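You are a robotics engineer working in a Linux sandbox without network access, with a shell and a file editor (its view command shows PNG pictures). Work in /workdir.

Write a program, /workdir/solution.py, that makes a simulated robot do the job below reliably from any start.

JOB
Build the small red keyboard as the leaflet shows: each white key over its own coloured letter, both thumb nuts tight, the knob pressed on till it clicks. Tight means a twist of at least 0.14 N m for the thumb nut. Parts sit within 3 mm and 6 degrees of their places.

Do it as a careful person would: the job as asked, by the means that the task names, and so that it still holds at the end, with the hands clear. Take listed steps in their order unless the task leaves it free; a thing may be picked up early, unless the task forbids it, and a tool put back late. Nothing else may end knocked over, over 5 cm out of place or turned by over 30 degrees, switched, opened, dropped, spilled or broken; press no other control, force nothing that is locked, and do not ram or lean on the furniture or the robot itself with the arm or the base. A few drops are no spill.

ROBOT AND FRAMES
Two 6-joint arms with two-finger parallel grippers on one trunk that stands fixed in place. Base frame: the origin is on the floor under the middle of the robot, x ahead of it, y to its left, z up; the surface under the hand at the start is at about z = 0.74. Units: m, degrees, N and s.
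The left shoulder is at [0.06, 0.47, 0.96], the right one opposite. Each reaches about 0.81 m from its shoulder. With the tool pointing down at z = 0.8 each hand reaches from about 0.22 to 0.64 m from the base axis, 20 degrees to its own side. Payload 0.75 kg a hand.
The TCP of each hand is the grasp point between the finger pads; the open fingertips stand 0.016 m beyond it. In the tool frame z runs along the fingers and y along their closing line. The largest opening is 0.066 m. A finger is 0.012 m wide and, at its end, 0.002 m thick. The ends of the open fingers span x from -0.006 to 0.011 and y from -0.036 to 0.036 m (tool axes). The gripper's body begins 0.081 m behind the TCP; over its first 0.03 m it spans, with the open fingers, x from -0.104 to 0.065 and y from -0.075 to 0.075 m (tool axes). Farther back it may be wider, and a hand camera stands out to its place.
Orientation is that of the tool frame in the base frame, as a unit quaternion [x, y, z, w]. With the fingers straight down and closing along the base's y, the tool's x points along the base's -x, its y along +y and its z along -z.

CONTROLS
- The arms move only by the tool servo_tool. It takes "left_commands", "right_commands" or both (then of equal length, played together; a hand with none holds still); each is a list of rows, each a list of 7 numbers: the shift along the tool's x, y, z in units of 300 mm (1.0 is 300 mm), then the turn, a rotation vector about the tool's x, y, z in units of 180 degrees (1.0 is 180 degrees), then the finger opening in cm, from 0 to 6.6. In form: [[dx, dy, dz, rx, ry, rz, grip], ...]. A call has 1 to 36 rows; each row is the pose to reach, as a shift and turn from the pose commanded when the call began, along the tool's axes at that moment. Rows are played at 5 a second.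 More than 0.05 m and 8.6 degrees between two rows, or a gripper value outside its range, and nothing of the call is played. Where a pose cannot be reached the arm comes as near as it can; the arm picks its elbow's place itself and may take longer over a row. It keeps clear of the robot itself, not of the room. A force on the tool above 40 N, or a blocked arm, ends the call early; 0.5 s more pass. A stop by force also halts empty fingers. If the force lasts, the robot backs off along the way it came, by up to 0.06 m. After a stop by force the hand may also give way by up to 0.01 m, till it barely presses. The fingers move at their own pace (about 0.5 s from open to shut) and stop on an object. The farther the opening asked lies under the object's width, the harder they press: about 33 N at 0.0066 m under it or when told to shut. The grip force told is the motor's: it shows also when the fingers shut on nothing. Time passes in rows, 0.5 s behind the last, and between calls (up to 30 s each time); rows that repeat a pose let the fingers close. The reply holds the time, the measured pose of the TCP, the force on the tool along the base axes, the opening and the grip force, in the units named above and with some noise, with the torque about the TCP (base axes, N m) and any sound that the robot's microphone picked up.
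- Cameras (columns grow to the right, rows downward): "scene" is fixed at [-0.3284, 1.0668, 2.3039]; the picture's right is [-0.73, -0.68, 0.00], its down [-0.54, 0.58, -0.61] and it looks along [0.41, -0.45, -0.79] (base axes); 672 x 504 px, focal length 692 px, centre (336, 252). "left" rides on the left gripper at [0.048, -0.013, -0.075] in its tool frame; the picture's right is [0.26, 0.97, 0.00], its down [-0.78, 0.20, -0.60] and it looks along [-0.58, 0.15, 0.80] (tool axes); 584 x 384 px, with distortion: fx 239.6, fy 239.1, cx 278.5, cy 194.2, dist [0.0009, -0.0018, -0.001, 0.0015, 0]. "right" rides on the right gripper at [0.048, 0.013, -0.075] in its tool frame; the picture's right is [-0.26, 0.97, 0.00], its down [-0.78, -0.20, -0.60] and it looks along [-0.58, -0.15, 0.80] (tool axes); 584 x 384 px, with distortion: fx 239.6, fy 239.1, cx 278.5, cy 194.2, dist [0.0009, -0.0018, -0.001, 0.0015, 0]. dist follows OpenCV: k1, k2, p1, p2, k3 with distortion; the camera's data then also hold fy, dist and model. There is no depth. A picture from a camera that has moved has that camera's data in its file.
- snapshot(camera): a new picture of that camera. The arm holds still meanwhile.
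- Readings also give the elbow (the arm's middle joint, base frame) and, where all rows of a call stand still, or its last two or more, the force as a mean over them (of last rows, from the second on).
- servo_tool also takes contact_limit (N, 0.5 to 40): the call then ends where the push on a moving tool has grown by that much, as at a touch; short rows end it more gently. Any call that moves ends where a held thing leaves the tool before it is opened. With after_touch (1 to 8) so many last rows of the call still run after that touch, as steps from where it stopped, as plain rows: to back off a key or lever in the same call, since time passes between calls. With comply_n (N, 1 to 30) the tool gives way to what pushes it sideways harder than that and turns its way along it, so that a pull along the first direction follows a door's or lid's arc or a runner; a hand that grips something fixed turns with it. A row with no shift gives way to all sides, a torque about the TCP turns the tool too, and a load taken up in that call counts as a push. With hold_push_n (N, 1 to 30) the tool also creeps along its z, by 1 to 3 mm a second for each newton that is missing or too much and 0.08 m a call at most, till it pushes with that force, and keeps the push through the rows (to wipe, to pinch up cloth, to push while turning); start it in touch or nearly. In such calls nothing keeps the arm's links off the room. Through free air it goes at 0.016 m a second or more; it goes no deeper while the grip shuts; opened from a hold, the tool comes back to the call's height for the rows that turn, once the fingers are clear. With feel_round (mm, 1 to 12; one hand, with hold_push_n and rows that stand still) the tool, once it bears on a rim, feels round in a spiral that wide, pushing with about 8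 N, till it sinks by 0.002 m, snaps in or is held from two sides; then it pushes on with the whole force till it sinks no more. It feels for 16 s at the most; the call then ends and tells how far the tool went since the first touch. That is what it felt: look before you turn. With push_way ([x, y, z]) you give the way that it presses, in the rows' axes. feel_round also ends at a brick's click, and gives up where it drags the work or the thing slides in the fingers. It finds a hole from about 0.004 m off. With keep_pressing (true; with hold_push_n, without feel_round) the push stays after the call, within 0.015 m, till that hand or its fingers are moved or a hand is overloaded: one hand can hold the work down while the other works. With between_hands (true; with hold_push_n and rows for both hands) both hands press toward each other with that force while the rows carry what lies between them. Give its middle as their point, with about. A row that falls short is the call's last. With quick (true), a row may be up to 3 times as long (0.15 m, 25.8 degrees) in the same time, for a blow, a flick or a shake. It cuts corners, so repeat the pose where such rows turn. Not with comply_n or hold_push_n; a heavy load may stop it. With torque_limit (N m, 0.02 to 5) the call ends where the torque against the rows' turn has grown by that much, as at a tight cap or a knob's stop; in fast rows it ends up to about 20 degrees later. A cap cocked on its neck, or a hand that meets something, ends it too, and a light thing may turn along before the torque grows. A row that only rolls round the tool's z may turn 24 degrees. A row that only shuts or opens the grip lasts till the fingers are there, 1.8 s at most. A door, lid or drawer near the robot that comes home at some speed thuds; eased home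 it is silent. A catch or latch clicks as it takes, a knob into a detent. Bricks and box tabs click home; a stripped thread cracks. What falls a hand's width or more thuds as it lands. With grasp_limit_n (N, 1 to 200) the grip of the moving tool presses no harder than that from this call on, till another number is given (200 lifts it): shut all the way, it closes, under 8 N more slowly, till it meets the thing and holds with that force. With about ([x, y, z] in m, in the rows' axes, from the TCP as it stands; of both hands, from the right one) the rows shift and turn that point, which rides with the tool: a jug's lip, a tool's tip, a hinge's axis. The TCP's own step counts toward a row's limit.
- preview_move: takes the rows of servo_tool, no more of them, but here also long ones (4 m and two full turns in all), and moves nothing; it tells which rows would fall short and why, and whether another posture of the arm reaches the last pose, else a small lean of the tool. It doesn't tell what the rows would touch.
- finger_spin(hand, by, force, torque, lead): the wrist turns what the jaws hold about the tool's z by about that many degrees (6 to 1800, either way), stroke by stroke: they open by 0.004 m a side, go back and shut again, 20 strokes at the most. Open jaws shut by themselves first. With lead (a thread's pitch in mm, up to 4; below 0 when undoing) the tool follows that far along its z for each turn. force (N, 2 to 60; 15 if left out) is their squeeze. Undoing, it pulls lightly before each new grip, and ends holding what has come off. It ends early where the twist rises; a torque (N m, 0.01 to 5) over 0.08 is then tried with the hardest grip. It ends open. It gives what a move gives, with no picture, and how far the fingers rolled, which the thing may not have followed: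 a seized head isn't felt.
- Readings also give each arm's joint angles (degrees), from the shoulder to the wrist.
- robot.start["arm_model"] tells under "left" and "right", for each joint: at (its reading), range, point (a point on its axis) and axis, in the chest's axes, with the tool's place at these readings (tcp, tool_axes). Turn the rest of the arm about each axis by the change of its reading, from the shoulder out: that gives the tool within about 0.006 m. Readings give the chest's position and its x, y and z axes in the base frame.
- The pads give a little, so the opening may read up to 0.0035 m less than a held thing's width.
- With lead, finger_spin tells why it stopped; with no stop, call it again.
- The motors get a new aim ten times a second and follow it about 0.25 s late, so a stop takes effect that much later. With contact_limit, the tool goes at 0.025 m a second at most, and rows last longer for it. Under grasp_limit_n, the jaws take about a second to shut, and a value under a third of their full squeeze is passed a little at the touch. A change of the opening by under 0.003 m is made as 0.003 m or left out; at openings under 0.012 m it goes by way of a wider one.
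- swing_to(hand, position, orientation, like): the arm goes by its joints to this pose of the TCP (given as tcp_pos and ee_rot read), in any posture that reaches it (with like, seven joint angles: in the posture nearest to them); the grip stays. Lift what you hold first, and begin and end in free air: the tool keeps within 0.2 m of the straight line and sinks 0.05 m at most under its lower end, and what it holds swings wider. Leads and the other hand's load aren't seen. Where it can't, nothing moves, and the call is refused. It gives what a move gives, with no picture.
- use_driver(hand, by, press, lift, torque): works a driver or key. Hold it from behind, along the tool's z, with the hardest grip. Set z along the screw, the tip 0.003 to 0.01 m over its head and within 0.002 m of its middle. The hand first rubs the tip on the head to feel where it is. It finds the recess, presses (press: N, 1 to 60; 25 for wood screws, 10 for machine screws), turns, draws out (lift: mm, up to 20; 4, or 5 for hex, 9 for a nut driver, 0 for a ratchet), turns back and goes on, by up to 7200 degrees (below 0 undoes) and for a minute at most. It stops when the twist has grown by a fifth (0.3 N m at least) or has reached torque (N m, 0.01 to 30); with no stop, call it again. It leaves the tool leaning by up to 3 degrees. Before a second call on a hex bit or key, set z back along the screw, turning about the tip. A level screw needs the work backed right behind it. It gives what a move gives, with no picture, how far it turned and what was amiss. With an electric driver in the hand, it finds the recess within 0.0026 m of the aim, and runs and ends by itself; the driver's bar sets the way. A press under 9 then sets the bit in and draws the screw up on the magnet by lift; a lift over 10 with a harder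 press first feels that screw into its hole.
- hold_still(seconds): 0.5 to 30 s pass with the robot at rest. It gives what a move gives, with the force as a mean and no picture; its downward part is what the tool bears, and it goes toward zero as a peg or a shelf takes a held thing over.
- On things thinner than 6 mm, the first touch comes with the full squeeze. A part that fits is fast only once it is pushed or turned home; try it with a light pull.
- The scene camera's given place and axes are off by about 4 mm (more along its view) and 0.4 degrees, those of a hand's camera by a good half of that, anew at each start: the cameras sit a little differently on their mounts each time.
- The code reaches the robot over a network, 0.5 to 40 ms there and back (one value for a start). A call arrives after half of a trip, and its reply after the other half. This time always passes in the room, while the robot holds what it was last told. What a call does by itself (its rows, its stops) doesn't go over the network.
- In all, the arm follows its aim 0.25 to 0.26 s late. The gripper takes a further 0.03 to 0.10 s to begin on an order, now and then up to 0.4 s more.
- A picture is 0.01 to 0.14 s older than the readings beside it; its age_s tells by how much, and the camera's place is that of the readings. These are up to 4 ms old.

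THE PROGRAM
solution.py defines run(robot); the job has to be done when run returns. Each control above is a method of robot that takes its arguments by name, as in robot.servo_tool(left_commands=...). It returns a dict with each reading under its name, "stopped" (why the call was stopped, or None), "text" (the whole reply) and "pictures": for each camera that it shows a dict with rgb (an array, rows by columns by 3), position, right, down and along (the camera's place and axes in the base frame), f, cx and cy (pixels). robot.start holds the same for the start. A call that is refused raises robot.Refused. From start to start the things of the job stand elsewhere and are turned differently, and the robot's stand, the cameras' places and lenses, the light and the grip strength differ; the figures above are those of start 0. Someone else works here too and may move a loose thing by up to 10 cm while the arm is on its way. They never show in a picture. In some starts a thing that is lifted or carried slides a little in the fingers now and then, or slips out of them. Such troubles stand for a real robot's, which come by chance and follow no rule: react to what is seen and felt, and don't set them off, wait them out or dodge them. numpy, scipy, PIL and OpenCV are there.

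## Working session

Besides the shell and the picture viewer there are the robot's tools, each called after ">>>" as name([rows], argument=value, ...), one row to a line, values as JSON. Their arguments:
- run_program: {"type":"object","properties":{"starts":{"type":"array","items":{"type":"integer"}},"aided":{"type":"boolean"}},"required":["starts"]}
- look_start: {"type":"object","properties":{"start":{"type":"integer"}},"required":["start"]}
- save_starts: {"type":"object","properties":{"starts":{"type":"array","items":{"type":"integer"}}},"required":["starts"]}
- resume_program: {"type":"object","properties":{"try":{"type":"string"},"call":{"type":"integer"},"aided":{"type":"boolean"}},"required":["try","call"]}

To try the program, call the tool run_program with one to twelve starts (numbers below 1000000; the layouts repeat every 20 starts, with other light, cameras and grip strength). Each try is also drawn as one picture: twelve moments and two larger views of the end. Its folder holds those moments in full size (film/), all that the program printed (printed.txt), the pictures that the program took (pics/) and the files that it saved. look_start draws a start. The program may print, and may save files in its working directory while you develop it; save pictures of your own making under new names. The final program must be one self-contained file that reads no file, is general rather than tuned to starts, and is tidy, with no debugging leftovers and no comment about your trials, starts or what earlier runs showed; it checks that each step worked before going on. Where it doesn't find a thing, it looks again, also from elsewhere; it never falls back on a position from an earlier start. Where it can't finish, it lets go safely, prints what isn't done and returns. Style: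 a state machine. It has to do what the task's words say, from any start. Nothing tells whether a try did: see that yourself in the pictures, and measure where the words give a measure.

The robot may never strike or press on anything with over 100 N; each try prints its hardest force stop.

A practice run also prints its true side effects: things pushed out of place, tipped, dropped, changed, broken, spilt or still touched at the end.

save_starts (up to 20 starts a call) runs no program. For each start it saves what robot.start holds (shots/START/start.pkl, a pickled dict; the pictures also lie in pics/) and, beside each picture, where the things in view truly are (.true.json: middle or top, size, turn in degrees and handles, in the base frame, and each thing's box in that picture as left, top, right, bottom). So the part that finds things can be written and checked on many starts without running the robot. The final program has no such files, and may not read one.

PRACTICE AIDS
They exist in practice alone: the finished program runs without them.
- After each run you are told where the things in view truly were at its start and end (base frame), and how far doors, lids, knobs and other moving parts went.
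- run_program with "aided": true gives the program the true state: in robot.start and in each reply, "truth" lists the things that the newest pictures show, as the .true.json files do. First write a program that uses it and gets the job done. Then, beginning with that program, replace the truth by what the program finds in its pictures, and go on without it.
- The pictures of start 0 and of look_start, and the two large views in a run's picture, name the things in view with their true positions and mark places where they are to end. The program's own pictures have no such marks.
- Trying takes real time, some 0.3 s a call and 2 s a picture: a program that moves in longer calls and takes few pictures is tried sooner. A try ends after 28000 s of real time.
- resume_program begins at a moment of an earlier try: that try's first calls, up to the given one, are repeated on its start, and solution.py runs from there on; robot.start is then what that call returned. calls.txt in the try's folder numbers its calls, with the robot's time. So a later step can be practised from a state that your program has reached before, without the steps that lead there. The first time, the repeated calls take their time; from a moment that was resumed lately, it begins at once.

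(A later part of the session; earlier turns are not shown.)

```bash
cd /workdir; cat src/10_geometry.py src/50_arm.py src/55_calibration.py
```

```text
from collections import Counter
from contextlib import suppress
from functools import cached_property
from itertools import product

import cv2
import numpy as np
from scipy import ndimage
from scipy.optimize import least_squares
from scipy.spatial import ConvexHull
from scipy.spatial.distance import cdist
from scipy.spatial.transform import Rotation

# ---------------------------------------------------------------------------
# Geometry. Lengths are in mm; a pose is a 4 x 4 matrix.
# ---------------------------------------------------------------------------

X, Y, Z = np.eye(3)


def unit(v):
    return v / np.maximum(np.linalg.norm(v, axis=-1, keepdims=True), 1e-12)


def rotation(vector):
    return cv2.Rodrigues(np.asarray(vector, float))[0]


def rotation_vector(matrix):
    return Rotation.from_matrix(matrix[:3, :3]).as_rotvec()


def pose(turned=np.eye(3), at=(0, 0, 0)):
    result = np.eye(4)
    result[:3, :3], result[:3, 3] = turned[:3, :3], at
    return result


def shift(x=0.0, y=0.0, z=0.0):
    return pose(at=(x, y, z))


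def turn(axis, degrees):
    return pose(rotation(np.asarray(axis) * np.radians(degrees)))


def turned_onto(a, b):
    """The shortest turn that brings one direction onto another."""
    return turn(unit(np.cross(a + 1e-6 * np.array([1, 2, 3]), b)), degrees_between(a, b))


def turned_about(point, T):
    return shift(*point) @ T @ shift(*-point)


def inverse(T):
    return pose(T[:3, :3].T, -T[:3, :3].T @ T[:3, 3])


def apply(T, points):
    return np.asarray(points, float) @ T[:3, :3].T + T[:3, 3]


def apply_each(poses, points):
    return np.asarray(points, float) @ poses[:, :3, :3].swapaxes(1, 2) + poses[:, None, :3, 3]


def from_twist(twist):
    return pose(rotation(twist[3:]), twist[:3])


def to_twist(T):
    return np.r_[T[:3, 3], rotation_vector(T)]


def degrees_between(a, b):
    return np.degrees(np.arccos(np.clip(unit(a) @ unit(b), -1, 1)))


def heading(v):
    return np.degrees(np.arctan2(v[1], v[0]))


def wrapped(degrees):
    return (degrees + 180) % 360 - 180


def apart(A, B):
    """Distance and angle between two poses."""
    twist = to_twist(inverse(A) @ B)
    return np.linalg.norm(twist[:3]), np.degrees(np.linalg.norm(twist[3:]))


def between(A, B, share):
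    return A @ from_twist(share * to_twist(inverse(A) @ B))


def carried(information, T):
    """Information on a pose, as it bears on a frame that rides with it at T."""
    R = T[:3, :3]
    adjoint = np.block([[R, np.cross(T[:3, 3], R.T).T], [np.zeros((3, 3)), R]])
    return adjoint.T @ information @ adjoint


def stiffness(mm, degrees):
    """Information matrix of a pose known to within these deviations along and about its axes."""
    return np.diag(1 / np.r_[np.broadcast_to(mm, 3), np.radians(np.broadcast_to(degrees, 3))] ** 2)


# ---------------------------------------------------------------------------
# The arms. Their joints read off by small constant angles, which pictures of
# the case reveal, and rest short of their aim by what friction holds back.
# ---------------------------------------------------------------------------

JOINTS = [0, 1, 3, 4, 5, 6]
DOWN = turn(Y, 180)
FRICTION = np.radians([0.25, 0.52, 0.38, 0.08, 0.1, 0.28])
RUN_UP = np.radians([0.7, -1.3, -0.9, -1.7, 2.2, 2.0])
EASING = (1, 1, 0.5, 0.25, 0.12, 0.06, 0.03, 0)
FULLY_OPEN, EMPTY_GAP, HOVER, BACK_OFF = 66.0, 5.0, 35.0, 55.0
TWIST_WEIGHT = np.r_[np.ones(3), np.full(3, 200.0 ** 2)]


class Trouble(Exception):
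    """A step went otherwise than planned."""


class Stopped(Trouble):
    """An arm did not get to the end of a move."""


def read_pose(axes, position):
    return pose(Rotation.from_matrix(np.array(axes, float).T).as_matrix(), 1000 * np.array(position))


def camera_of(data):
    return read_pose([data['right'], data['down'], data['along']], data['position'])


def finger_body(gap):
    """The fingers in the tool's frame, as the hand's camera sees them."""
    def ring(corners, z, side):
        return [(x, side * (gap / 2 + y), z) for x, y in corners[::side]]

    blade = [(-31, 8), (16, 6.5), (24.5, 34), (-31, 34)], -58, [(-3.5, 0.2), (10, 0.2), (10, 2.3), (-3.5, 2.3)], 16.3
    knuckle = [(0, 8), (24, 8), (24, 31), (0, 31)], -58, [(0, 8), (25, 8), (25, 31), (0, 31)], -41
    return Body([Piece(ring(*part[:2], side), ring(*part[2:], side), 'finger', edges=None)
                 for part, side in product((blade, knuckle), (1, -1))])


class Chain:
    """An arm's kinematics."""

    def __init__(self, start, side):
        model, chest = start['arm_model'][side], read_pose(start['chest axes'], start['chest position'])
        self.zero, self.limits = (np.radians(np.array(model[key])[JOINTS]) for key in ('at', 'range'))
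        self.points = apply(chest, 1000 * np.array(model['point'])[JOINTS])
        self.axes = unit(np.array(model['axis'])[JOINTS]) @ chest[:3, :3].T
        self.tool = chest @ read_pose(model['tool_axes'], model['tcp'])
        shoulder, elbow, wrist = self.points[[1, 2, 4]]
        self.shoulder, self.wrist = shoulder, apply(inverse(self.tool), wrist)
        self.span = np.linalg.norm(elbow - shoulder) + np.linalg.norm(wrist - elbow)

    def forward(self, joints):
        """The tool's pose and its Jacobian."""
        R, at, axes, points = np.eye(3), np.zeros(3), [], []
        for axis, point, angle in zip(self.axes, self.points, joints - self.zero):
            axes.append(R @ axis)
            points.append(R @ point + at)
            R = R @ rotation(axis * angle)
            at = points[-1] - R @ point
        T = pose(R, at) @ self.tool
        return T, np.vstack([np.cross(axes, T[:3, 3] - points).T, np.transpose(axes)])

    def at(self, joints):
        return self.forward(joints)[0]

    def spare_reach(self, T):
        return self.span - np.linalg.norm(T[..., :3, :] @ np.r_[self.wrist, 1] - self.shoulder, axis=-1)

    def solve(self, T, near=None):
        """The joints for a pose of the tool, or None."""
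        if near is None:
            swing = heading(apply(T, self.wrist) - self.shoulder) - heading(self.points[4] - self.shoulder)
            near = np.radians([np.degrees(self.zero[0]) + wrapped(swing) * self.axes[0, 2], 30, 60, 0, 80, 0])
            here, J = self.forward(near)
            near[5] = np.radians(heading(here[:3, :3].T @ T[:3, 0])) * (J[3:, 5] @ here[:3, 2])
            joints = self.solve(T, near)
            return None if joints is None else np.r_[joints[:5], np.radians(wrapped(np.degrees(joints[5])))]
        joints = np.array(near)
        for _ in range(25):
            here, J = self.forward(joints)
            miss = np.r_[T[:3, 3] - here[:3, 3], cv2.Rodrigues(T[:3, :3] @ here[:3, :3].T)[0].ravel()]
            step = np.linalg.solve(J.T @ (J * TWIST_WEIGHT[:, None]) + 1e-2 * np.eye(6), J.T @ (TWIST_WEIGHT * miss))
            joints += step * min(1, 0.4 / (np.abs(step).max() + 1e-12))
            if np.abs(step).max() < 1e-4:
                return joints if np.abs(miss[:3]).max() < 0.3 else None
        return None


class Arm:
    def __init__(self, robot, side):
        self.robot, self.side = robot, side
        self.chain = Chain(robot.start, side)
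        self.offsets, self.opening = np.zeros(6), FULLY_OPEN
        self.load, self.held = None, np.eye(4)
        self.read(robot.start)
        self.aim = self.joints.copy()
        self.told_mount = inverse(self.chain.at(self.joints)) @ camera_of(robot.start['pictures'][side])
        self.mount = self.told_mount

    def read(self, reply):
        """Take in a reply; the joint angles are sharpened by the more finely given pose."""
        self.reply = reply
        joints = np.radians(np.array(self.reading('joint angles'))[JOINTS])
        here, J = self.chain.forward(joints)
        told = pose(Rotation.from_quat(self.reading('ee_rot')).as_matrix(), 1000 * np.array(self.reading('tcp_pos')))
        miss = np.r_[told[:3, 3] - here[:3, 3], rotation_vector(told @ here.T)]
        weight = stiffness(0.12, 0.05)
        self.joints = joints + np.linalg.solve(J.T @ weight @ J + np.eye(6) / np.radians(0.04) ** 2, J.T @ weight @ miss)
        self.gap = 1000 * self.reading('finger_gap')
        if self.load:
            self.load.pose = self.tool @ self.held

    def reading(self, name):
        return self.reply[f'{self.side}_{name}']

    @property
    def tool(self):
        return self.chain.at(self.joints + self.offsets)

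    def posture(self, T, spare=7.0):
        """Joint readings that put the tool at T, well away from limits and singular postures; or None."""
        joints = self.chain.solve(T) if self.chain.spare_reach(T) > spare else None
        if joints is None:
            return None
        joints = joints - self.offsets
        room = np.minimum(joints - self.chain.limits[:, 0], self.chain.limits[:, 1] - joints).min()
        return joints if room > np.radians(2) and joints[4] > np.radians(15) else None

    def reaches(self, T):
        """Whether the tool gets to a pose from above."""
        return all(self.posture(shift(z=height) @ T, 5) is not None for height in (0, HOVER))

    def rolled(self, T, degrees):
        """The pose T, turned about the tool's z so that the last joint reads so much."""
        joints = self.chain.solve(T)
        if joints is None:
            raise Trouble('a pose is out of reach')
        return self.chain.at(np.r_[joints[:5], np.radians(degrees) + self.offsets[5]])

    def line(self, first, last, pace):
        """Joint readings along a straight line between two postures, pace mm apart."""
        ends = [self.chain.at(joints)[:3, 3] for joints in (first, last)]
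        change = last - first
        swing = np.abs(change[[0, 3, 5]]).sum() + abs(change[[1, 2, 4]].sum())
        count = int(max(np.linalg.norm(ends[1] - ends[0]), np.degrees(swing) * 5) / pace) + 1
        path = []
        for share in np.arange(1, count) / count:
            joints = first + share * change
            straight = self.chain.solve(pose(self.chain.at(joints), ends[0] + share * (ends[1] - ends[0])), joints)
            path.append(joints if straight is None else straight)
        return path + [last]

    def aims_for(self, path):
        """Aims that lead a path by each joint's friction, at most a row apart; and which joints move."""
        aims, before, lean = [self.aim], self.joints, np.zeros(6)
        for joints in path:
            moving = np.abs(joints - before) > np.radians(0.1)
            lean, before = np.where(moving, np.sign(joints - before), lean), np.where(moving, joints, before)
            distance, angle = apart(self.chain.at(aims[-1]), self.chain.at(joints + lean * FRICTION))
            aims += list(np.linspace(aims[-1], joints + lean * FRICTION, int(max(distance / 44, angle / 7.8)) + 2)[1:])
        return aims[1:], lean != 0

    def follow(self, path, learn=1.0, **options):
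        """Play a path of joint readings; learn is the share of the final miss that later moves allow for."""
        aims, moved = self.aims_for(path)
        while aims:
            origin, rows = inverse(self.chain.at(self.aim)), []
            while aims and len(rows) < 19:
                self.aim = aims.pop(0)
                twist = to_twist(origin @ self.chain.at(self.aim))
                rows.append([*map(float, twist[:3] / 300), *map(float, twist[3:] / np.pi), self.opening / 10])
            if not self.play(rows + rows[-1:], **options):
                raise Stopped(f'the {self.side} arm was stopped: {self.reply["stopped"] or "out of reach"}')
        self.aim = self.aim + learn * moved * (self.joints - path[-1])

    def play(self, rows, **options):
        """One servo call; tells whether it ran to its end."""
        self.read(self.robot.servo_tool(**{f'{self.side}_commands': rows}, **options))
        short = self.reply['stopped'] or any('out of reach' in key for key in self.reply)
        self.aim = self.joints if short else self.aim
        if self.load and self.gap < EMPTY_GAP:
            raise Trouble('the part has slipped from the fingers')
        return not short

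    def joints_for(self, T):
        joints = self.posture(T, spare=2.0)
        if joints is None:
            raise Trouble('a pose is out of reach')
        return joints

    def move(self, *poses, pace=32.0, learn=1.0, **options):
        path = [self.joints]
        for T in poses:
            path += self.line(path[-1], self.joints_for(T), pace)
        self.follow(path[1:], learn, **options)

    def off(self, T, guides):
        """How far sideways the worst of some points of the tool's frame is from where T has it."""
        return np.linalg.norm((apply(self.tool, guides) - apply(T, guides))[:, :2], axis=1).max()

    def settle(self, T, guides, tolerance):
        """Ease down to a pose, always the same way, until the joints' scatter leaves the guides within tolerance."""
        joints = self.joints_for(T)
        for attempt in range(14):
            self.follow([joints + share * RUN_UP for share in EASING], learn=0.4 + 0.4 / (1 + attempt))
            if self.off(T, guides) < tolerance * (1 + attempt / 10) and abs(self.tool[2, 3] - T[2, 3]) < 1.5:
                return
        raise Trouble('the hand does not come to rest where it should')

    def relax(self):
        """Aim at where the joints are, so that they do not creep on when the arm is shaken."""
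        self.follow([self.joints], learn=0)

    def roll(self, degrees, step, **options):
        """Turn the last joint alone, clockwise seen from above; tells whether it went all the way."""
        turns = np.linspace(0, degrees, int(abs(degrees) / step) + 2)[1:]
        rows = [[0.0] * 5 + [float(angle / 180), self.opening / 10] for angle in turns]
        self.aim = self.aim - np.radians(degrees) * np.eye(6)[5]
        return self.play(rows + rows[-1:], **options)

    def roll_to(self, degrees):
        if abs(np.degrees(self.joints[5]) - degrees) > 5:
            self.roll(np.degrees(self.joints[5]) - degrees, 23)

    def push(self, force):
        """Press along the tool's z; tells whether something snapped in."""
        self.play([[0.0] * 6 + [self.opening / 10]] * 15, hold_push_n=force)
        self.aim = self.joints
        return any(sound in str(self.reply.get('heard')) for sound in ('snap', 'click'))

    def grip(self, opening, **options):
        self.opening = float(np.clip(opening, 0, FULLY_OPEN))
        self.play([[0.0] * 6 + [self.opening / 10]] * 3, **options)

    def look(self):
        self.read(self.robot.hold_still(seconds=0.5))
        picture = Picture(self.robot.snapshot(camera=self.side)['pictures'][self.side], np.eye(4))
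        picture.arm, picture.joints, picture.fingers = self, self.joints, finger_body(self.gap)
        return self.placed(picture)

    def placed(self, picture):
        """Give a picture the place that the present calibration puts it at."""
        picture.tool = self.chain.at(picture.joints + self.offsets)
        picture.camera, picture.hidden = picture.tool @ self.mount, [(picture.fingers, picture.tool)]
        return picture

    def viewpoint(self, target, yaw, tilt, distance):
        """The tool's pose that shows a point in the part of the picture that the fingers leave free."""
        R = turn(Z, yaw) @ turn(Y, tilt) @ DOWN
        return shift(*target) @ R @ shift(*-apply(self.mount, distance * unit(np.array([0, -0.3, 1]))))


class Sighting:
    """A thing's pose as one picture shows it."""

    def __init__(self, picture, thing, found):
        self.picture, self.thing, self.seen = picture, thing, inverse(picture.camera) @ found.pose
        floor = stiffness(0.15, 0.12) if thing.kind == 'case' else stiffness([0.4, 0.4, 1], 0.5)
        self.information = np.linalg.inv(np.linalg.inv(found.information + stiffness(50, 20)) + np.linalg.inv(floor))
        self.root, self.misfit = np.linalg.cholesky(self.information).T, 0.0


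def calibrate(arms, sightings):
    """Fit the arms' joint offsets, their cameras' seats and the sighted things' poses; gives the sightings that agree."""
    usual = np.tile(np.r_[np.radians([1.5, 0.5, 0.7, 3, 3, 4]), [2.0] * 3, np.radians([0.25] * 3)], len(arms))
    groups = {}
    for sighting in sightings:
        groups.setdefault(sighting.thing, []).append(sighting)
    origins = {thing: levelled(thing.pose) if thing.kind in ('case', 'board') else thing.pose for thing in groups}
    priors = {thing: stiffness([200, 200, 0.5], [0.05, 0.05, 60]) if thing.kind in ('case', 'board')
              else stiffness(50, 20) for thing in groups}

    def misfits(x):
        for arm, own in zip(arms, x.reshape(-1, 12)):
            arm.offsets, arm.mount = own[:6], arm.told_mount @ from_twist(own[6:])
        for picture in {sighting.picture for sighting in sightings}:
            picture.arm.placed(picture)
        rows = [x / usual]
        for thing, group in groups.items():
            twists = [to_twist(inverse(origins[thing]) @ one.picture.camera @ one.seen) for one in group]
            mean = np.linalg.solve(priors[thing] + sum(one.information for one in group),
                                   sum(one.information @ twist for one, twist in zip(group, twists)))
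            thing.pose = origins[thing] @ from_twist(mean)
            rows.append(np.sqrt(priors[thing]) @ mean)
            for one, twist in zip(group, twists):
                rows.append(one.root @ (twist - mean))
                one.misfit = np.linalg.norm(rows[-1])
        return np.concatenate(rows)

    known = np.ravel([np.r_[arm.offsets, to_twist(inverse(arm.told_mount) @ arm.mount)] for arm in arms])
    misfits(least_squares(misfits, known, x_scale=usual, loss='soft_l1', f_scale=2, ftol=1e-4, max_nfev=50).x)
    worst = max(sighting.misfit for sighting in sightings)
    if worst > 7 and len(sightings) > 3:
        return calibrate(arms, [sighting for sighting in sightings if sighting.misfit < max(7, 0.7 * worst)])
    return sightings
```

```bash
cd /workdir; cat src/60_bench.py src/70_planner.py
```

```text
# ---------------------------------------------------------------------------
# The bench: what is known to lie where, and how the hands get about over it.
# ---------------------------------------------------------------------------

TIP = np.array([0, 0, 16.0])
PALM = np.array([(x, y, z) for x in np.linspace(-104, 65, 8) for y in np.linspace(-75, 75, 7) for z in (-81,)]
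                + rectangle(-104, 65, -75, 75, -110) + rectangle(-104, 65, -75, 75, -140) + rectangle(25, 65, -35, 35, -60))
KIT = Counter(NOTES + ('black',) * 5 + ('rail', 'nut', 'nut', 'knob'))

# Views: a point in the case's frame, the hand's yaw and tilt, and the camera's distance.
CASE_VIEWS = {
    'left': [((0, -20), 0, 5, 260), ((0, -20), 30, 15, 230), ((-20, 0), 65, 20, 200), ((0, -20), 0, 30, 190),
             ((0, -20), -20, -20, 190), ((20, 0), -80, -10, 200), ((0, 0), -60, 30, 190), ((-50, -40), 0, 0, 160),
             ((50, -40), 0, 0, 160)],
    'right': [((40, -20), 60, -20, 340), ((40, -20), 100, -20, 320), ((70, -30), 70, -40, 260), ((70, -30), 20, -10, 340)]}
SIDE_POINTS = np.array([(200, -70), (200, 60), (315, 70), (430, 60), (430, -70), (315, -70)])
ROLLED_VIEWS = [((300, 10), *wish) for wish in ((-60, 25, 200), (70, -20, 190), (150, 10, 200), (0, -20, 160))]


class Bench:
    def __init__(self, robot):
        self.left, self.right = self.arms = Arm(robot, 'left'), Arm(robot, 'right')
        self.case = Thing('case', shift(420, self.left.tool[1, 3], TABLE) @ turn(Z, -90))
        self.things, self.boards, self.sightings, self.doubted = [], [], [], []

    @property
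    def loose(self):
        return [thing for thing in self.things if thing.seat is None]

    def other(self, arm):
        return self.right if arm is self.left else self.left

    def scene(self, without=None):
        return scene_of(thing for thing in self.things + [self.case] if thing is not without)

    def place_case(self, T):
        self.case.pose = T
        for thing in self.things:
            thing.pose = thing.pose if thing.seat is None else T @ thing.seat

    def on_boards(self, points):
        inside = np.zeros(points.shape[:-1], bool)
        for board in self.boards:
            inside |= (np.abs(apply(inverse(board.pose), points)[..., :2]) < board.body.high[:2]).all(-1)
        return inside

    def on_case(self, thing):
        return (np.abs(apply(inverse(self.case.pose), thing.middle)[:2]) < self.case.body.high[:2]).all()

    def ground(self, point):
        return TABLE + BOARD * (self.on_boards(point) or not self.boards)

    # Getting about

    def overreach(self, poses):
        """How far the palm gets into the room behind the kit, where the leaflet leans."""
        points = apply_each(poses.reshape(-1, 4, 4), PALM)
        return (points[..., 0] - self.case.pose[0, 3] - 120 - 0.3 * (points[..., 2] - TABLE)).max(1).clip(0)

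    def lacking_height(self, arm, T):
        """How far the hand at T, with its load, is under the height at which it clears everything."""
        points = np.vstack([PALM, TIP] + ([apply(arm.held, arm.load.body.corners)] if arm.load else []))
        highest = max(thing.top for thing in self.things + [self.case] if thing not in (self.left.load, self.right.load))
        return highest + 30 - apply(T, points)[:, 2].min()

    def raised(self, arm, T, height):
        """A pose so much higher, drawn in as far as the arm's reach asks."""
        T = shift(z=max(0.0, height)) @ T
        return shift(*unit(T[:3, 3] - arm.chain.shoulder) * min(0.0, 1.2 * (arm.chain.spare_reach(T) - 6))) @ T

    def rise(self, arm):
        if self.lacking_height(arm, arm.tool) > 10:
            arm.move(self.raised(arm, arm.tool, self.lacking_height(arm, arm.tool) + 3), pace=12)

    def get_clear(self, arm):
        """Go up from the table, or back from what the other hand holds."""
        if self.other(arm).load and apart(arm.tool, self.other(arm).tool)[0] < 130:
            arm.move(arm.tool @ shift(z=-BACK_OFF), pace=6)
        self.rise(arm)

    def park(self, arm):
        side = np.sign(arm.chain.shoulder[1])
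        if side * arm.tool[1, 3] < 380:
            self.cross(arm, shift(340, 430 * side, 950) @ DOWN)

    def cross(self, arm, T):
        """Go up, over everything, and down to a pose."""
        self.rise(arm)
        halfway = pose(between(arm.tool, T, 0.5), T[:3, 3]) if arm.tool[:3, 2] @ T[:3, 2] < 0.9 else T
        height = max(self.lacking_height(arm, T), self.lacking_height(arm, halfway))
        arm.move(self.raised(arm, T, height), pace=24 if arm.load else 32)
        if height > 2:
            arm.move(T, pace=12)

    def travel(self, arm, T):
        """Go to a pose, with the other arm out of the way."""
        if abs(T[1, 3] - self.other(arm).tool[1, 3]) < 450:
            self.park(self.other(arm))
        self.cross(arm, T)

    # Looking

    def view(self, arm, target, yaw=0.0, tilt=0.0, distance=180.0):
        """The viewpoint on a target that is nearest to the wished one and safe to reach; or None."""
        changes = product(range(-180, 180, 20), range(-50, 31, 10), (1, 1.25, 1.5))
        for more_yaw, more_tilt, farther in sorted(changes, key=lambda c: abs(c[0]) / 30 + abs(c[1]) / 10 + 6 * c[2]):
            T = arm.viewpoint(target, yaw + more_yaw, tilt + more_tilt, distance * farther)
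            if (-50 < tilt + more_tilt < 35 and arm.chain.spare_reach(T) > 7 and self.lacking_height(arm, T) < 10
                    and not self.overreach(T) and arm.posture(T) is not None):
                return T
        return None

    def look_at(self, arm, target, *wish):
        """A picture of a target; from where the hand is, if it can get to no better place."""
        T = self.view(arm, target, *wish)
        if T is not None:
            self.travel(arm, T)
        return arm.look()

    def tour(self, arm, views):
        for point, *wish in views:
            yield self.look_at(arm, apply(self.case.pose, (*point, 18)), *wish)

    def nearest_arm(self, point):
        return min(self.arms, key=lambda arm: np.linalg.norm(arm.chain.shoulder - point))

    def sight_case(self, picture):
        """Search a picture for the case, and let what is found improve the calibration."""
        first = not self.sightings
        found = None if first else find_case(picture, [self.case.pose])
        found = found or find_case(picture, level_guesses([picture], self.case, *((200, 32) if first else (60, 8))))
        found = found or find_case(picture, aim_guesses(picture, self.case.pose))
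        if found:
            self.case.pose = found.pose if first else self.case.pose
            self.sightings = calibrate(self.arms, self.sightings + [Sighting(picture, self.case, found)])

    def sight_keys(self, areas):
        """Let the white keys, which lie far from the case, improve the calibration."""
        pictures = [picture for area in areas for picture in area[0]]
        keys, sightings = detect(areas, NOTES, [self.case], self.ground, [], False), []
        for key in keys:
            others = scene_of(thing for thing in keys + [self.case] if thing is not key)
            for picture in best_views(pictures, key.body, key.pose, 7):
                found = fit([picture], key.body, key.pose, stiffness(6, 2), others, 14)
                sightings += [Sighting(picture, key, found)] * int(found.score > 0.7 and found.extent > 45)
        calibrate(self.arms, self.sightings + sightings)
        for picture in pictures:
            picture.arm.placed(picture)

    def side_areas(self, yaw):
        """Pictures of the table on both sides of the case."""
        areas = []
        for arm, side in zip(self.arms, (-1, 1)):
            views = [(point, yaw, 10, 220) for point in SIDE_POINTS * (side, 1)] + ROLLED_VIEWS * (side > 0)
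            areas.append((list(self.tour(arm, views)), apply(self.case.pose, (320 * side, 0, BOARD)), 220))
        return areas

    def area_round(self, point, yaw):
        """Pictures of the surroundings of a point."""
        arm, centre = self.nearest_arm(point), np.r_[point[:2], TABLE + BOARD]
        return [self.look_at(arm, centre + (x, y, 10), yaw + more, 10, 220)
                for x, y, more in ((-50, 0, 0), (40, 60, 30), (40, -60, -30))], centre, 150

    def find_boards(self, areas):
        boards = []
        for pictures, centre, _ in areas:
            board = Thing('board', levelled(pose(self.case.pose, centre)))
            fits = [fit(pictures, board.body, T, stiffness([10, 10, 1], [0.3, 0.3, 3]), self.scene(), 12)
                    for T in level_guesses(pictures, board, 100, 28)]
            best = max(fits, key=lambda found: found.score)
            boards += [Thing('board', levelled(best.pose))] * int(best.score > 0.4)
        self.boards = max(boards, self.boards, key=len)

    def take_stock(self, areas, toppled):
        """Add the parts that the areas show to those that are known."""
        missing = list((KIT - Counter(thing.kind for thing in self.things)).elements())
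        self.things += detect(areas, missing, self.things + [self.case], self.ground, self.doubted, toppled)

    def revise(self, pictures, centre, span):
        """Refit the loose parts round a point, and forget those that are not where they were."""
        for thing in [thing for thing in self.loose if np.linalg.norm(thing.middle - centre) < span]:
            found = best_reading(pictures, thing, self.scene(thing), False)
            if found.score > BELIEVABLE:
                thing.pose = found.pose
            elif found.extent > 12:
                self.things.remove(thing)

    def follow_case(self, picture):
        """Refit the case, with what is built into it, in a near picture; tells whether it is where it was."""
        built = [piece.moved(thing.seat) for thing in self.things if thing.seat is not None for piece in thing.body.pieces]
        found = fit([picture], Body(self.case.body.pieces + built), levelled(self.case.pose),
                    stiffness([2, 2, 1], [0.05, 0.05, 0.7]), scene_of(self.loose), 8)
        if found.score > 0.55:
            self.place_case(found.pose)
        return found.score > 0.55

    def find_case_again(self):
        for view in CASE_VIEWS['left'][:3]:
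            picture, = self.tour(self.left, [view])
            found = find_case(picture, level_guesses([picture], self.case, 120, 32), self.scene(self.case))
            if found:
                return self.place_case(levelled(found.pose))
        raise Trouble('the case is not to be seen')


# ---------------------------------------------------------------------------
# Planning: how to grip a part, and where to set it down to grip it anew.
# ---------------------------------------------------------------------------

def hand_points(opening):
    """Points on the fingers and the palm in the tool's frame, and the room that each needs round it."""
    fingers = [(x, side * (opening / 2 + y), 16 - 74 * share)
               for share in (0, 0.07, 0.15, 0.25, 0.4, 0.6, 1) for side in (1, -1)
               for x in np.linspace(-6 - 25 * share, 11 + 13 * share, 4) for y in (0, 2 + 31 * share)]
    return np.vstack([fingers, PALM]), np.r_[np.zeros(len(fingers)), np.full(len(PALM), 7.0)]


class Grasp:
    """The tool's pose in a part's frame. With a fitting grasp the part can go to its seat."""

    def __init__(self, tips, width, slack, cost, fitting):
        self.tool, self.width, self.opening = tips @ DOWN @ shift(*-TIP), width, width + 2 * slack
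        self.cost, self.fitting = cost + (7 - slack) / 6, fitting

    def clear_of(self, other):
        """Whether two hands can have these grasps at the same time."""
        hands = [apply(grasp.tool, hand_points(opening)[0]) for grasp, opening in ((self, self.width), (other, other.opening))]
        return cdist(*hands).min() > 15


def long_grasps(kind, depth, balance, sections):
    """Grasps across sections (y, left, right, height) of a part with its weight at y = balance.

    The rail's place in the fingers can be told only with the camera over one of its holes.
    """
    for section, side, pitch, flip, slack in product(sections, range(0, 360, 90), range(-30, 31, 15), (90, -90), (7, 4)):
        y, left, right, height = section
        fitting = side == pitch == 0 and height > BODIES[kind].high[2] - 1 and (kind != 'rail' or y * np.sign(flip) < -60)
        width, thickness = (height, right - left) if side % 180 else (right - left, height)
        tips_height = max(thickness - depth, 3.5) + abs(pitch) / 10
        tips = (shift((left + right) / 2, y, height / 2) @ turn(Y, side) @ shift(z=tips_height - thickness / 2)
                @ turn(X, pitch) @ turn(Z, flip))
        grasp = Grasp(tips, width, slack, abs(y - balance) / 50 + abs(pitch) / 40, fitting)
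        if apply(inverse(grasp.tool), BODIES[kind].corners)[:, 2].min() > -55:
            yield grasp


def round_grasps(middle, width):
    for pitch, slack in product(range(-165, 181, 15), (7, 4)):
        tips = shift(z=middle) @ turn(X, pitch) @ shift(z=-4 if abs(pitch) < 130 else 0) @ turn(Z, 90)
        yield Grasp(tips, width, slack, abs(pitch) / 90, pitch == 0)


GRASPS = {
    'black': list(long_grasps('black', 14.5, -8, [(y, -5.7, 5.7, 31) for y in (-24, -8, 6)] + [(30, -5.7, 5.7, 20)])),
    'rail': list(long_grasps('rail', 10, 0, [(y, -10.8, 10.8, 14) for y in (-65, -20, 20, 65)])),
    'nut': list(round_grasps(8, 22.5)), 'knob': list(round_grasps(11, 20)),
    **{note: list(long_grasps(note, 7, -20, [(y, -HEAD, HEAD, 20) for y in (-52, -30)]
                              + [(y, *TAILS[note], 20) for y in (3, 25, 48)])) for note in NOTES}}


def symmetries(kind):
    return np.array([turn(Z, yaw) for yaw in range(0, 360, 15 if kind in ROUND else 180 if kind == 'rail' else 360)])


class Relief:
    """How much level room there is beside some things, at any height."""

    SIZE = np.array([700, 1500])

    def __init__(self, centre, scene):
        self.origin = centre[:2] - self.SIZE / 2
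        self.heights = np.full(self.SIZE, TABLE, np.float32)
        solids = [apply(T, piece.corners) for body, T in scene for piece in body.pieces if piece.edges != 'top']
        for corners in sorted(solids, key=lambda corners: corners[:, 2].max()):
            outline = cv2.convexHull(np.int32((corners[:, :2] - self.origin).round())[:, ::-1].copy())
            cv2.fillConvexPoly(self.heights, outline, 2.0 * round(corners[:, 2].max() / 2))
        self.levels = np.unique(self.heights)
        self.maps = np.array([np.clip(self.distance(self.heights < level) - self.distance(self.heights >= level), -60, 60)
                              for level in np.r_[self.levels, np.inf]], np.float16)

    @staticmethod
    def distance(mask):
        return cv2.distanceTransform(np.uint8(mask), cv2.DIST_L2, 5)

    def cells(self, points):
        return tuple(np.moveaxis(np.clip((points[..., :2] - self.origin).round(), 0, self.SIZE - 1).astype(int), -1, 0))

    def room(self, points, under):
        """From each point to the nearest thing that comes up to so far under it; negative inside."""
        return self.maps[(np.searchsorted(self.levels, points[..., 2] - under), *self.cells(points))].astype(float)

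    def highest(self, point, radius):
        return self.heights[self.cells(level_grid(point, radius, 1))].max()


class Plan:
    """Which arm grips a part how, and where it brings it: to its seat if rest is None.

    At its rest the part is set down, or else taken over by the other hand with the onward plan.
    """

    def __init__(self, cost, arm, grasp, symmetry=np.eye(4), rest=None, onward=None):
        self.cost, self.arm, self.grasp, self.symmetry, self.rest, self.onward = cost, arm, grasp, symmetry, rest, onward


class Planner:
    REGRIP_COST, MEETING_POINT = 3.0, (350, 0, 930)

    def __init__(self, bench, thing, seat, failed):
        self.bench, self.thing, self.seat, self.failed = bench, thing, seat, failed
        self.grasps, self.turns = GRASPS[thing.kind], symmetries(thing.kind)
        self.relief = Relief(bench.case.middle, bench.scene(thing) + scene_of(bench.boards))
        self.toppled = thing.pose[2, 2] < 0.7

    def strain(self, arm, tools):
        """The cost of some poses for an arm: near its full stretch, near the leaflet, or with the wrist wound up."""
        spare = arm.chain.spare_reach(shift(z=HOVER) @ tools)
        wound = 1 - (tools[:, :2, 0] * unit(arm.chain.shoulder[:2] - tools[:, :2, 3])).sum(1)
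        cost = 2 * (1 - spare / 40).clip(0) ** 2 + 0.25 * wound ** 2 + self.bench.overreach(tools) / 8
        return np.where(spare > 7, cost, np.inf)

    def costs(self, arm, grasp, poses, least_room):
        """The cost of having the hand at a grasp, for each of some poses of the part."""
        tools = poses @ grasp.tool
        costs = np.where((tools[:, 2, 2] < -0.45) & (np.abs(tools[:, 2, 1]) < 0.6), 4 * np.abs(tools[:, 2, 1]), np.inf)
        chosen = np.isfinite(costs) & (arm.chain.spare_reach(tools) > 7)
        points, needs = hand_points(grasp.opening) if chosen.any() else (np.zeros((1, 3)), 0)
        room = (self.relief.room(apply_each(tools[chosen], points), 1.5 + needs) - 1.5 * needs).min(1)
        crowding = np.where(room > least_room, 2 * (1 - room / 6).clip(0) ** 2, np.inf)
        costs[chosen] += grasp.cost + 1.5 * self.failed.count(grasp) + crowding + self.strain(arm, tools[chosen])
        return np.where(chosen, costs, np.inf)

    def picks(self, arms, grasps):
        """The ways to pick the part up, the cheapest first."""
        poses = self.thing.pose @ self.turns
        plans = [Plan(cost, arm, grasp, symmetry) for arm, grasp in product(arms, grasps)
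                 for cost, symmetry in zip(self.costs(arm, grasp, poses, -3), self.turns) if np.isfinite(cost)]
        return (plan for plan in sorted(plans, key=lambda plan: plan.cost)
                if plan.arm.reaches(self.thing.pose @ plan.symmetry @ plan.grasp.tool))

    def fitting(self):
        """The grasps with which the left arm can bring the part to its seat, and what that costs."""
        left, grasps = self.bench.left, [grasp for grasp in self.grasps if grasp.fitting]
        if self.thing.kind in ROUND:
            return dict.fromkeys(grasps, 0.0)
        tools = {grasp: self.bench.case.pose @ shift(z=10) @ self.seat @ grasp.tool for grasp in grasps}
        return {grasp: self.strain(left, T[None])[0] for grasp, T in tools.items() if left.reaches(T)}

    def free_poses(self, attitude):
        """The poses, so turned, in which the part has level and known ground under it and room round it."""
        bench, body, kind = self.bench, self.thing.body, self.thing.kind
        centre = np.r_[bench.case.middle[0] - 40, 0 if self.toppled and kind not in ROUND else 0.5 * self.thing.middle[1].clip(0), TABLE]
        spots = level_grid(centre, 240, 10).reshape(-1, 3)
        known = np.vstack([apply(thing.pose, thing.body.corners) for thing in bench.boards + [bench.case]])
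        bounds = ConvexHull(known[:, :2]).equations
        spots = spots[((spots[:, :2] @ bounds[:, :2].T + bounds[:, 2]).max(1) < -15) & (spots[:, 0] < bench.case.middle[0] + 70)]
        spots[:, 2] += BOARD * bench.on_boards(spots)
        spots = spots[self.relief.room(spots, -2) > 12]
        poses = []
        for yaw in range(0, 360, 15):
            T = resting(kind, (0, 0), 0, turn(Z, yaw) @ attitude)
            outline = apply(T, body.points[::3]) * (1, 1, 0)
            foot = spots[:, None] + 0.7 * outline[::3]
            level = (bench.on_boards(foot) == (spots[:, 2:] > TABLE)).all(1)
            room = self.relief.room(spots[:, None] + outline, -2).min(1)
            poses += [(shift(*spot) @ T, (1 - gap / 16).clip(0) ** 2) for spot, gap in zip(spots[level], room[level]) if gap > 4]
        return np.array([T for T, _ in poses]).reshape(-1, 4, 4), np.array([cost for _, cost in poses])

    @cached_property
    def rests(self):
        """For each attitude to set the part down in: the poses, and what it costs to go on from there.

        A round part rights itself from a lean, and is turned over by way of lying on its side.
        """
        kind, (poses, costs) = self.thing.kind, self.free_poses(np.eye(4))
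        onward = [cost + self.costs(self.bench.left, grasp, poses, 1) for grasp, cost in self.fitting().items()]
        costs = costs + np.min(onward + [np.full(len(poses), np.inf)], axis=0)
        best = np.argsort(costs)[:min(1200, np.isfinite(costs).sum())]
        rests = [(poses[best], costs[best])]
        if kind in ROUND:
            rests += [(poses[best] @ resting(kind, (0, 0), 0, turn(X, lean)), costs[best] + abs(lean) / 12)
                      for lean in (20, -20, 40, -40)]
        if kind in ROUND and self.thing.pose[2, 2] < -0.3:
            poses, costs = self.free_poses(turn(X, 90))
            onward = [self.costs(arm, grasp, poses, 4) for arm, grasp in product(self.bench.arms, self.grasps)
                      if -0.8 < grasp.tool[2, 2] < -0.4 and grasp.tool[1, 2] < 0 and grasp.opening > grasp.width + 10]
            costs = costs + np.min(onward, axis=0) + 2 * self.REGRIP_COST
            rests += [(poses @ turned_about(self.thing.body.centre, turn(X, lean) @ turn(Z, yaw)), costs + lean / 12)
                      for lean, yaw in product((0, 15), (0, 180))]
        return rests

    def with_rest(self, plan):
        """A pick, with the best place to set the part down from it; or None."""
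        options = []
        for poses, onward in self.rests:
            way = np.linalg.norm(poses[:, :3, 3] - self.thing.middle, axis=1)
            costs = onward + self.costs(plan.arm, plan.grasp, poses, 1) + way / 400
            options += [(costs[i], poses[i]) for i in np.argsort(costs)[:6] if np.isfinite(costs[i])]
        for cost, rest in sorted(options, key=lambda option: option[0]):
            if plan.arm.reaches(rest @ plan.grasp.tool):
                return Plan(plan.cost + cost + self.REGRIP_COST, plan.arm, plan.grasp, plan.symmetry, rest)
        return None

    def meeting(self, giving, taking):
        """A cost, and the pose in the air at which a part is most easily passed from one hand to the other."""
        across = giving.grasp.tool[:3, 2] - taking.grasp.tool[:3, 2]
        facing, options = turned_onto(across, np.sign(taking.arm.chain.shoulder[1]) * Y), [(np.inf, None)]
        for roll in range(0, 360, 20):
            T = shift(*self.MEETING_POINT) @ turn(Y, roll) @ facing @ shift(*-self.thing.body.centre)
            tools = [(plan.arm, T @ plan.grasp.tool @ shift(z=-back)) for plan in (giving, taking) for back in (0, BACK_OFF)]
            postures = [arm.posture(tool, 20) if tool[2, 2] < 0.1 else None for arm, tool in tools]
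            if all(joints is not None for joints in postures):
                options.append((sum(0.1 * joints[3] ** 2 + 0.05 * joints[5] ** 2 + 0.2 / joints[4] for joints in postures), T))
        return min(options, key=lambda option: option[0])

    def hand_overs(self, picks):
        """Plans in which the other hand takes a toppled part by its top and sets it down upright."""
        from_top = [grasp for grasp in self.grasps if grasp.tool[2, 2] < -0.99 and grasp.opening > grasp.width + 10]
        takings = list(filter(None, (self.with_rest(Plan(0, arm, grasp)) for arm, grasp in product(self.bench.arms, from_top))))
        pairs = [(giving, taking) for giving, taking in product(picks, takings)
                 if giving.arm is not taking.arm and giving.grasp.clear_of(taking.grasp)]
        for giving, taking in sorted(pairs, key=lambda pair: pair[0].cost + pair[1].cost)[:16]:
            cost, meeting = self.meeting(giving, taking)
            if meeting is not None:
                yield Plan(giving.cost + taking.cost + cost, giving.arm, giving.grasp, giving.symmetry, meeting, taking)

    def best(self):
        """The cheapest plan, or None."""
        fitting, plans = self.fitting(), []
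        for plan in self.picks([self.bench.left], fitting):
            plans.append(Plan(plan.cost + fitting[plan.grasp], plan.arm, plan.grasp, plan.symmetry))
        if min([plan.cost for plan in plans], default=np.inf) > self.REGRIP_COST + 1:
            cheapest = {}
            for plan in self.picks(self.bench.arms, self.grasps):
                cheapest.setdefault((plan.arm, plan.grasp), plan)
            picks = list(cheapest.values())[:50]
            plans += filter(None, map(self.with_rest, picks))
            if not plans and self.thing.kind not in ROUND:
                plans += self.hand_overs(picks)
        return min(plans, key=lambda plan: plan.cost, default=None)
```

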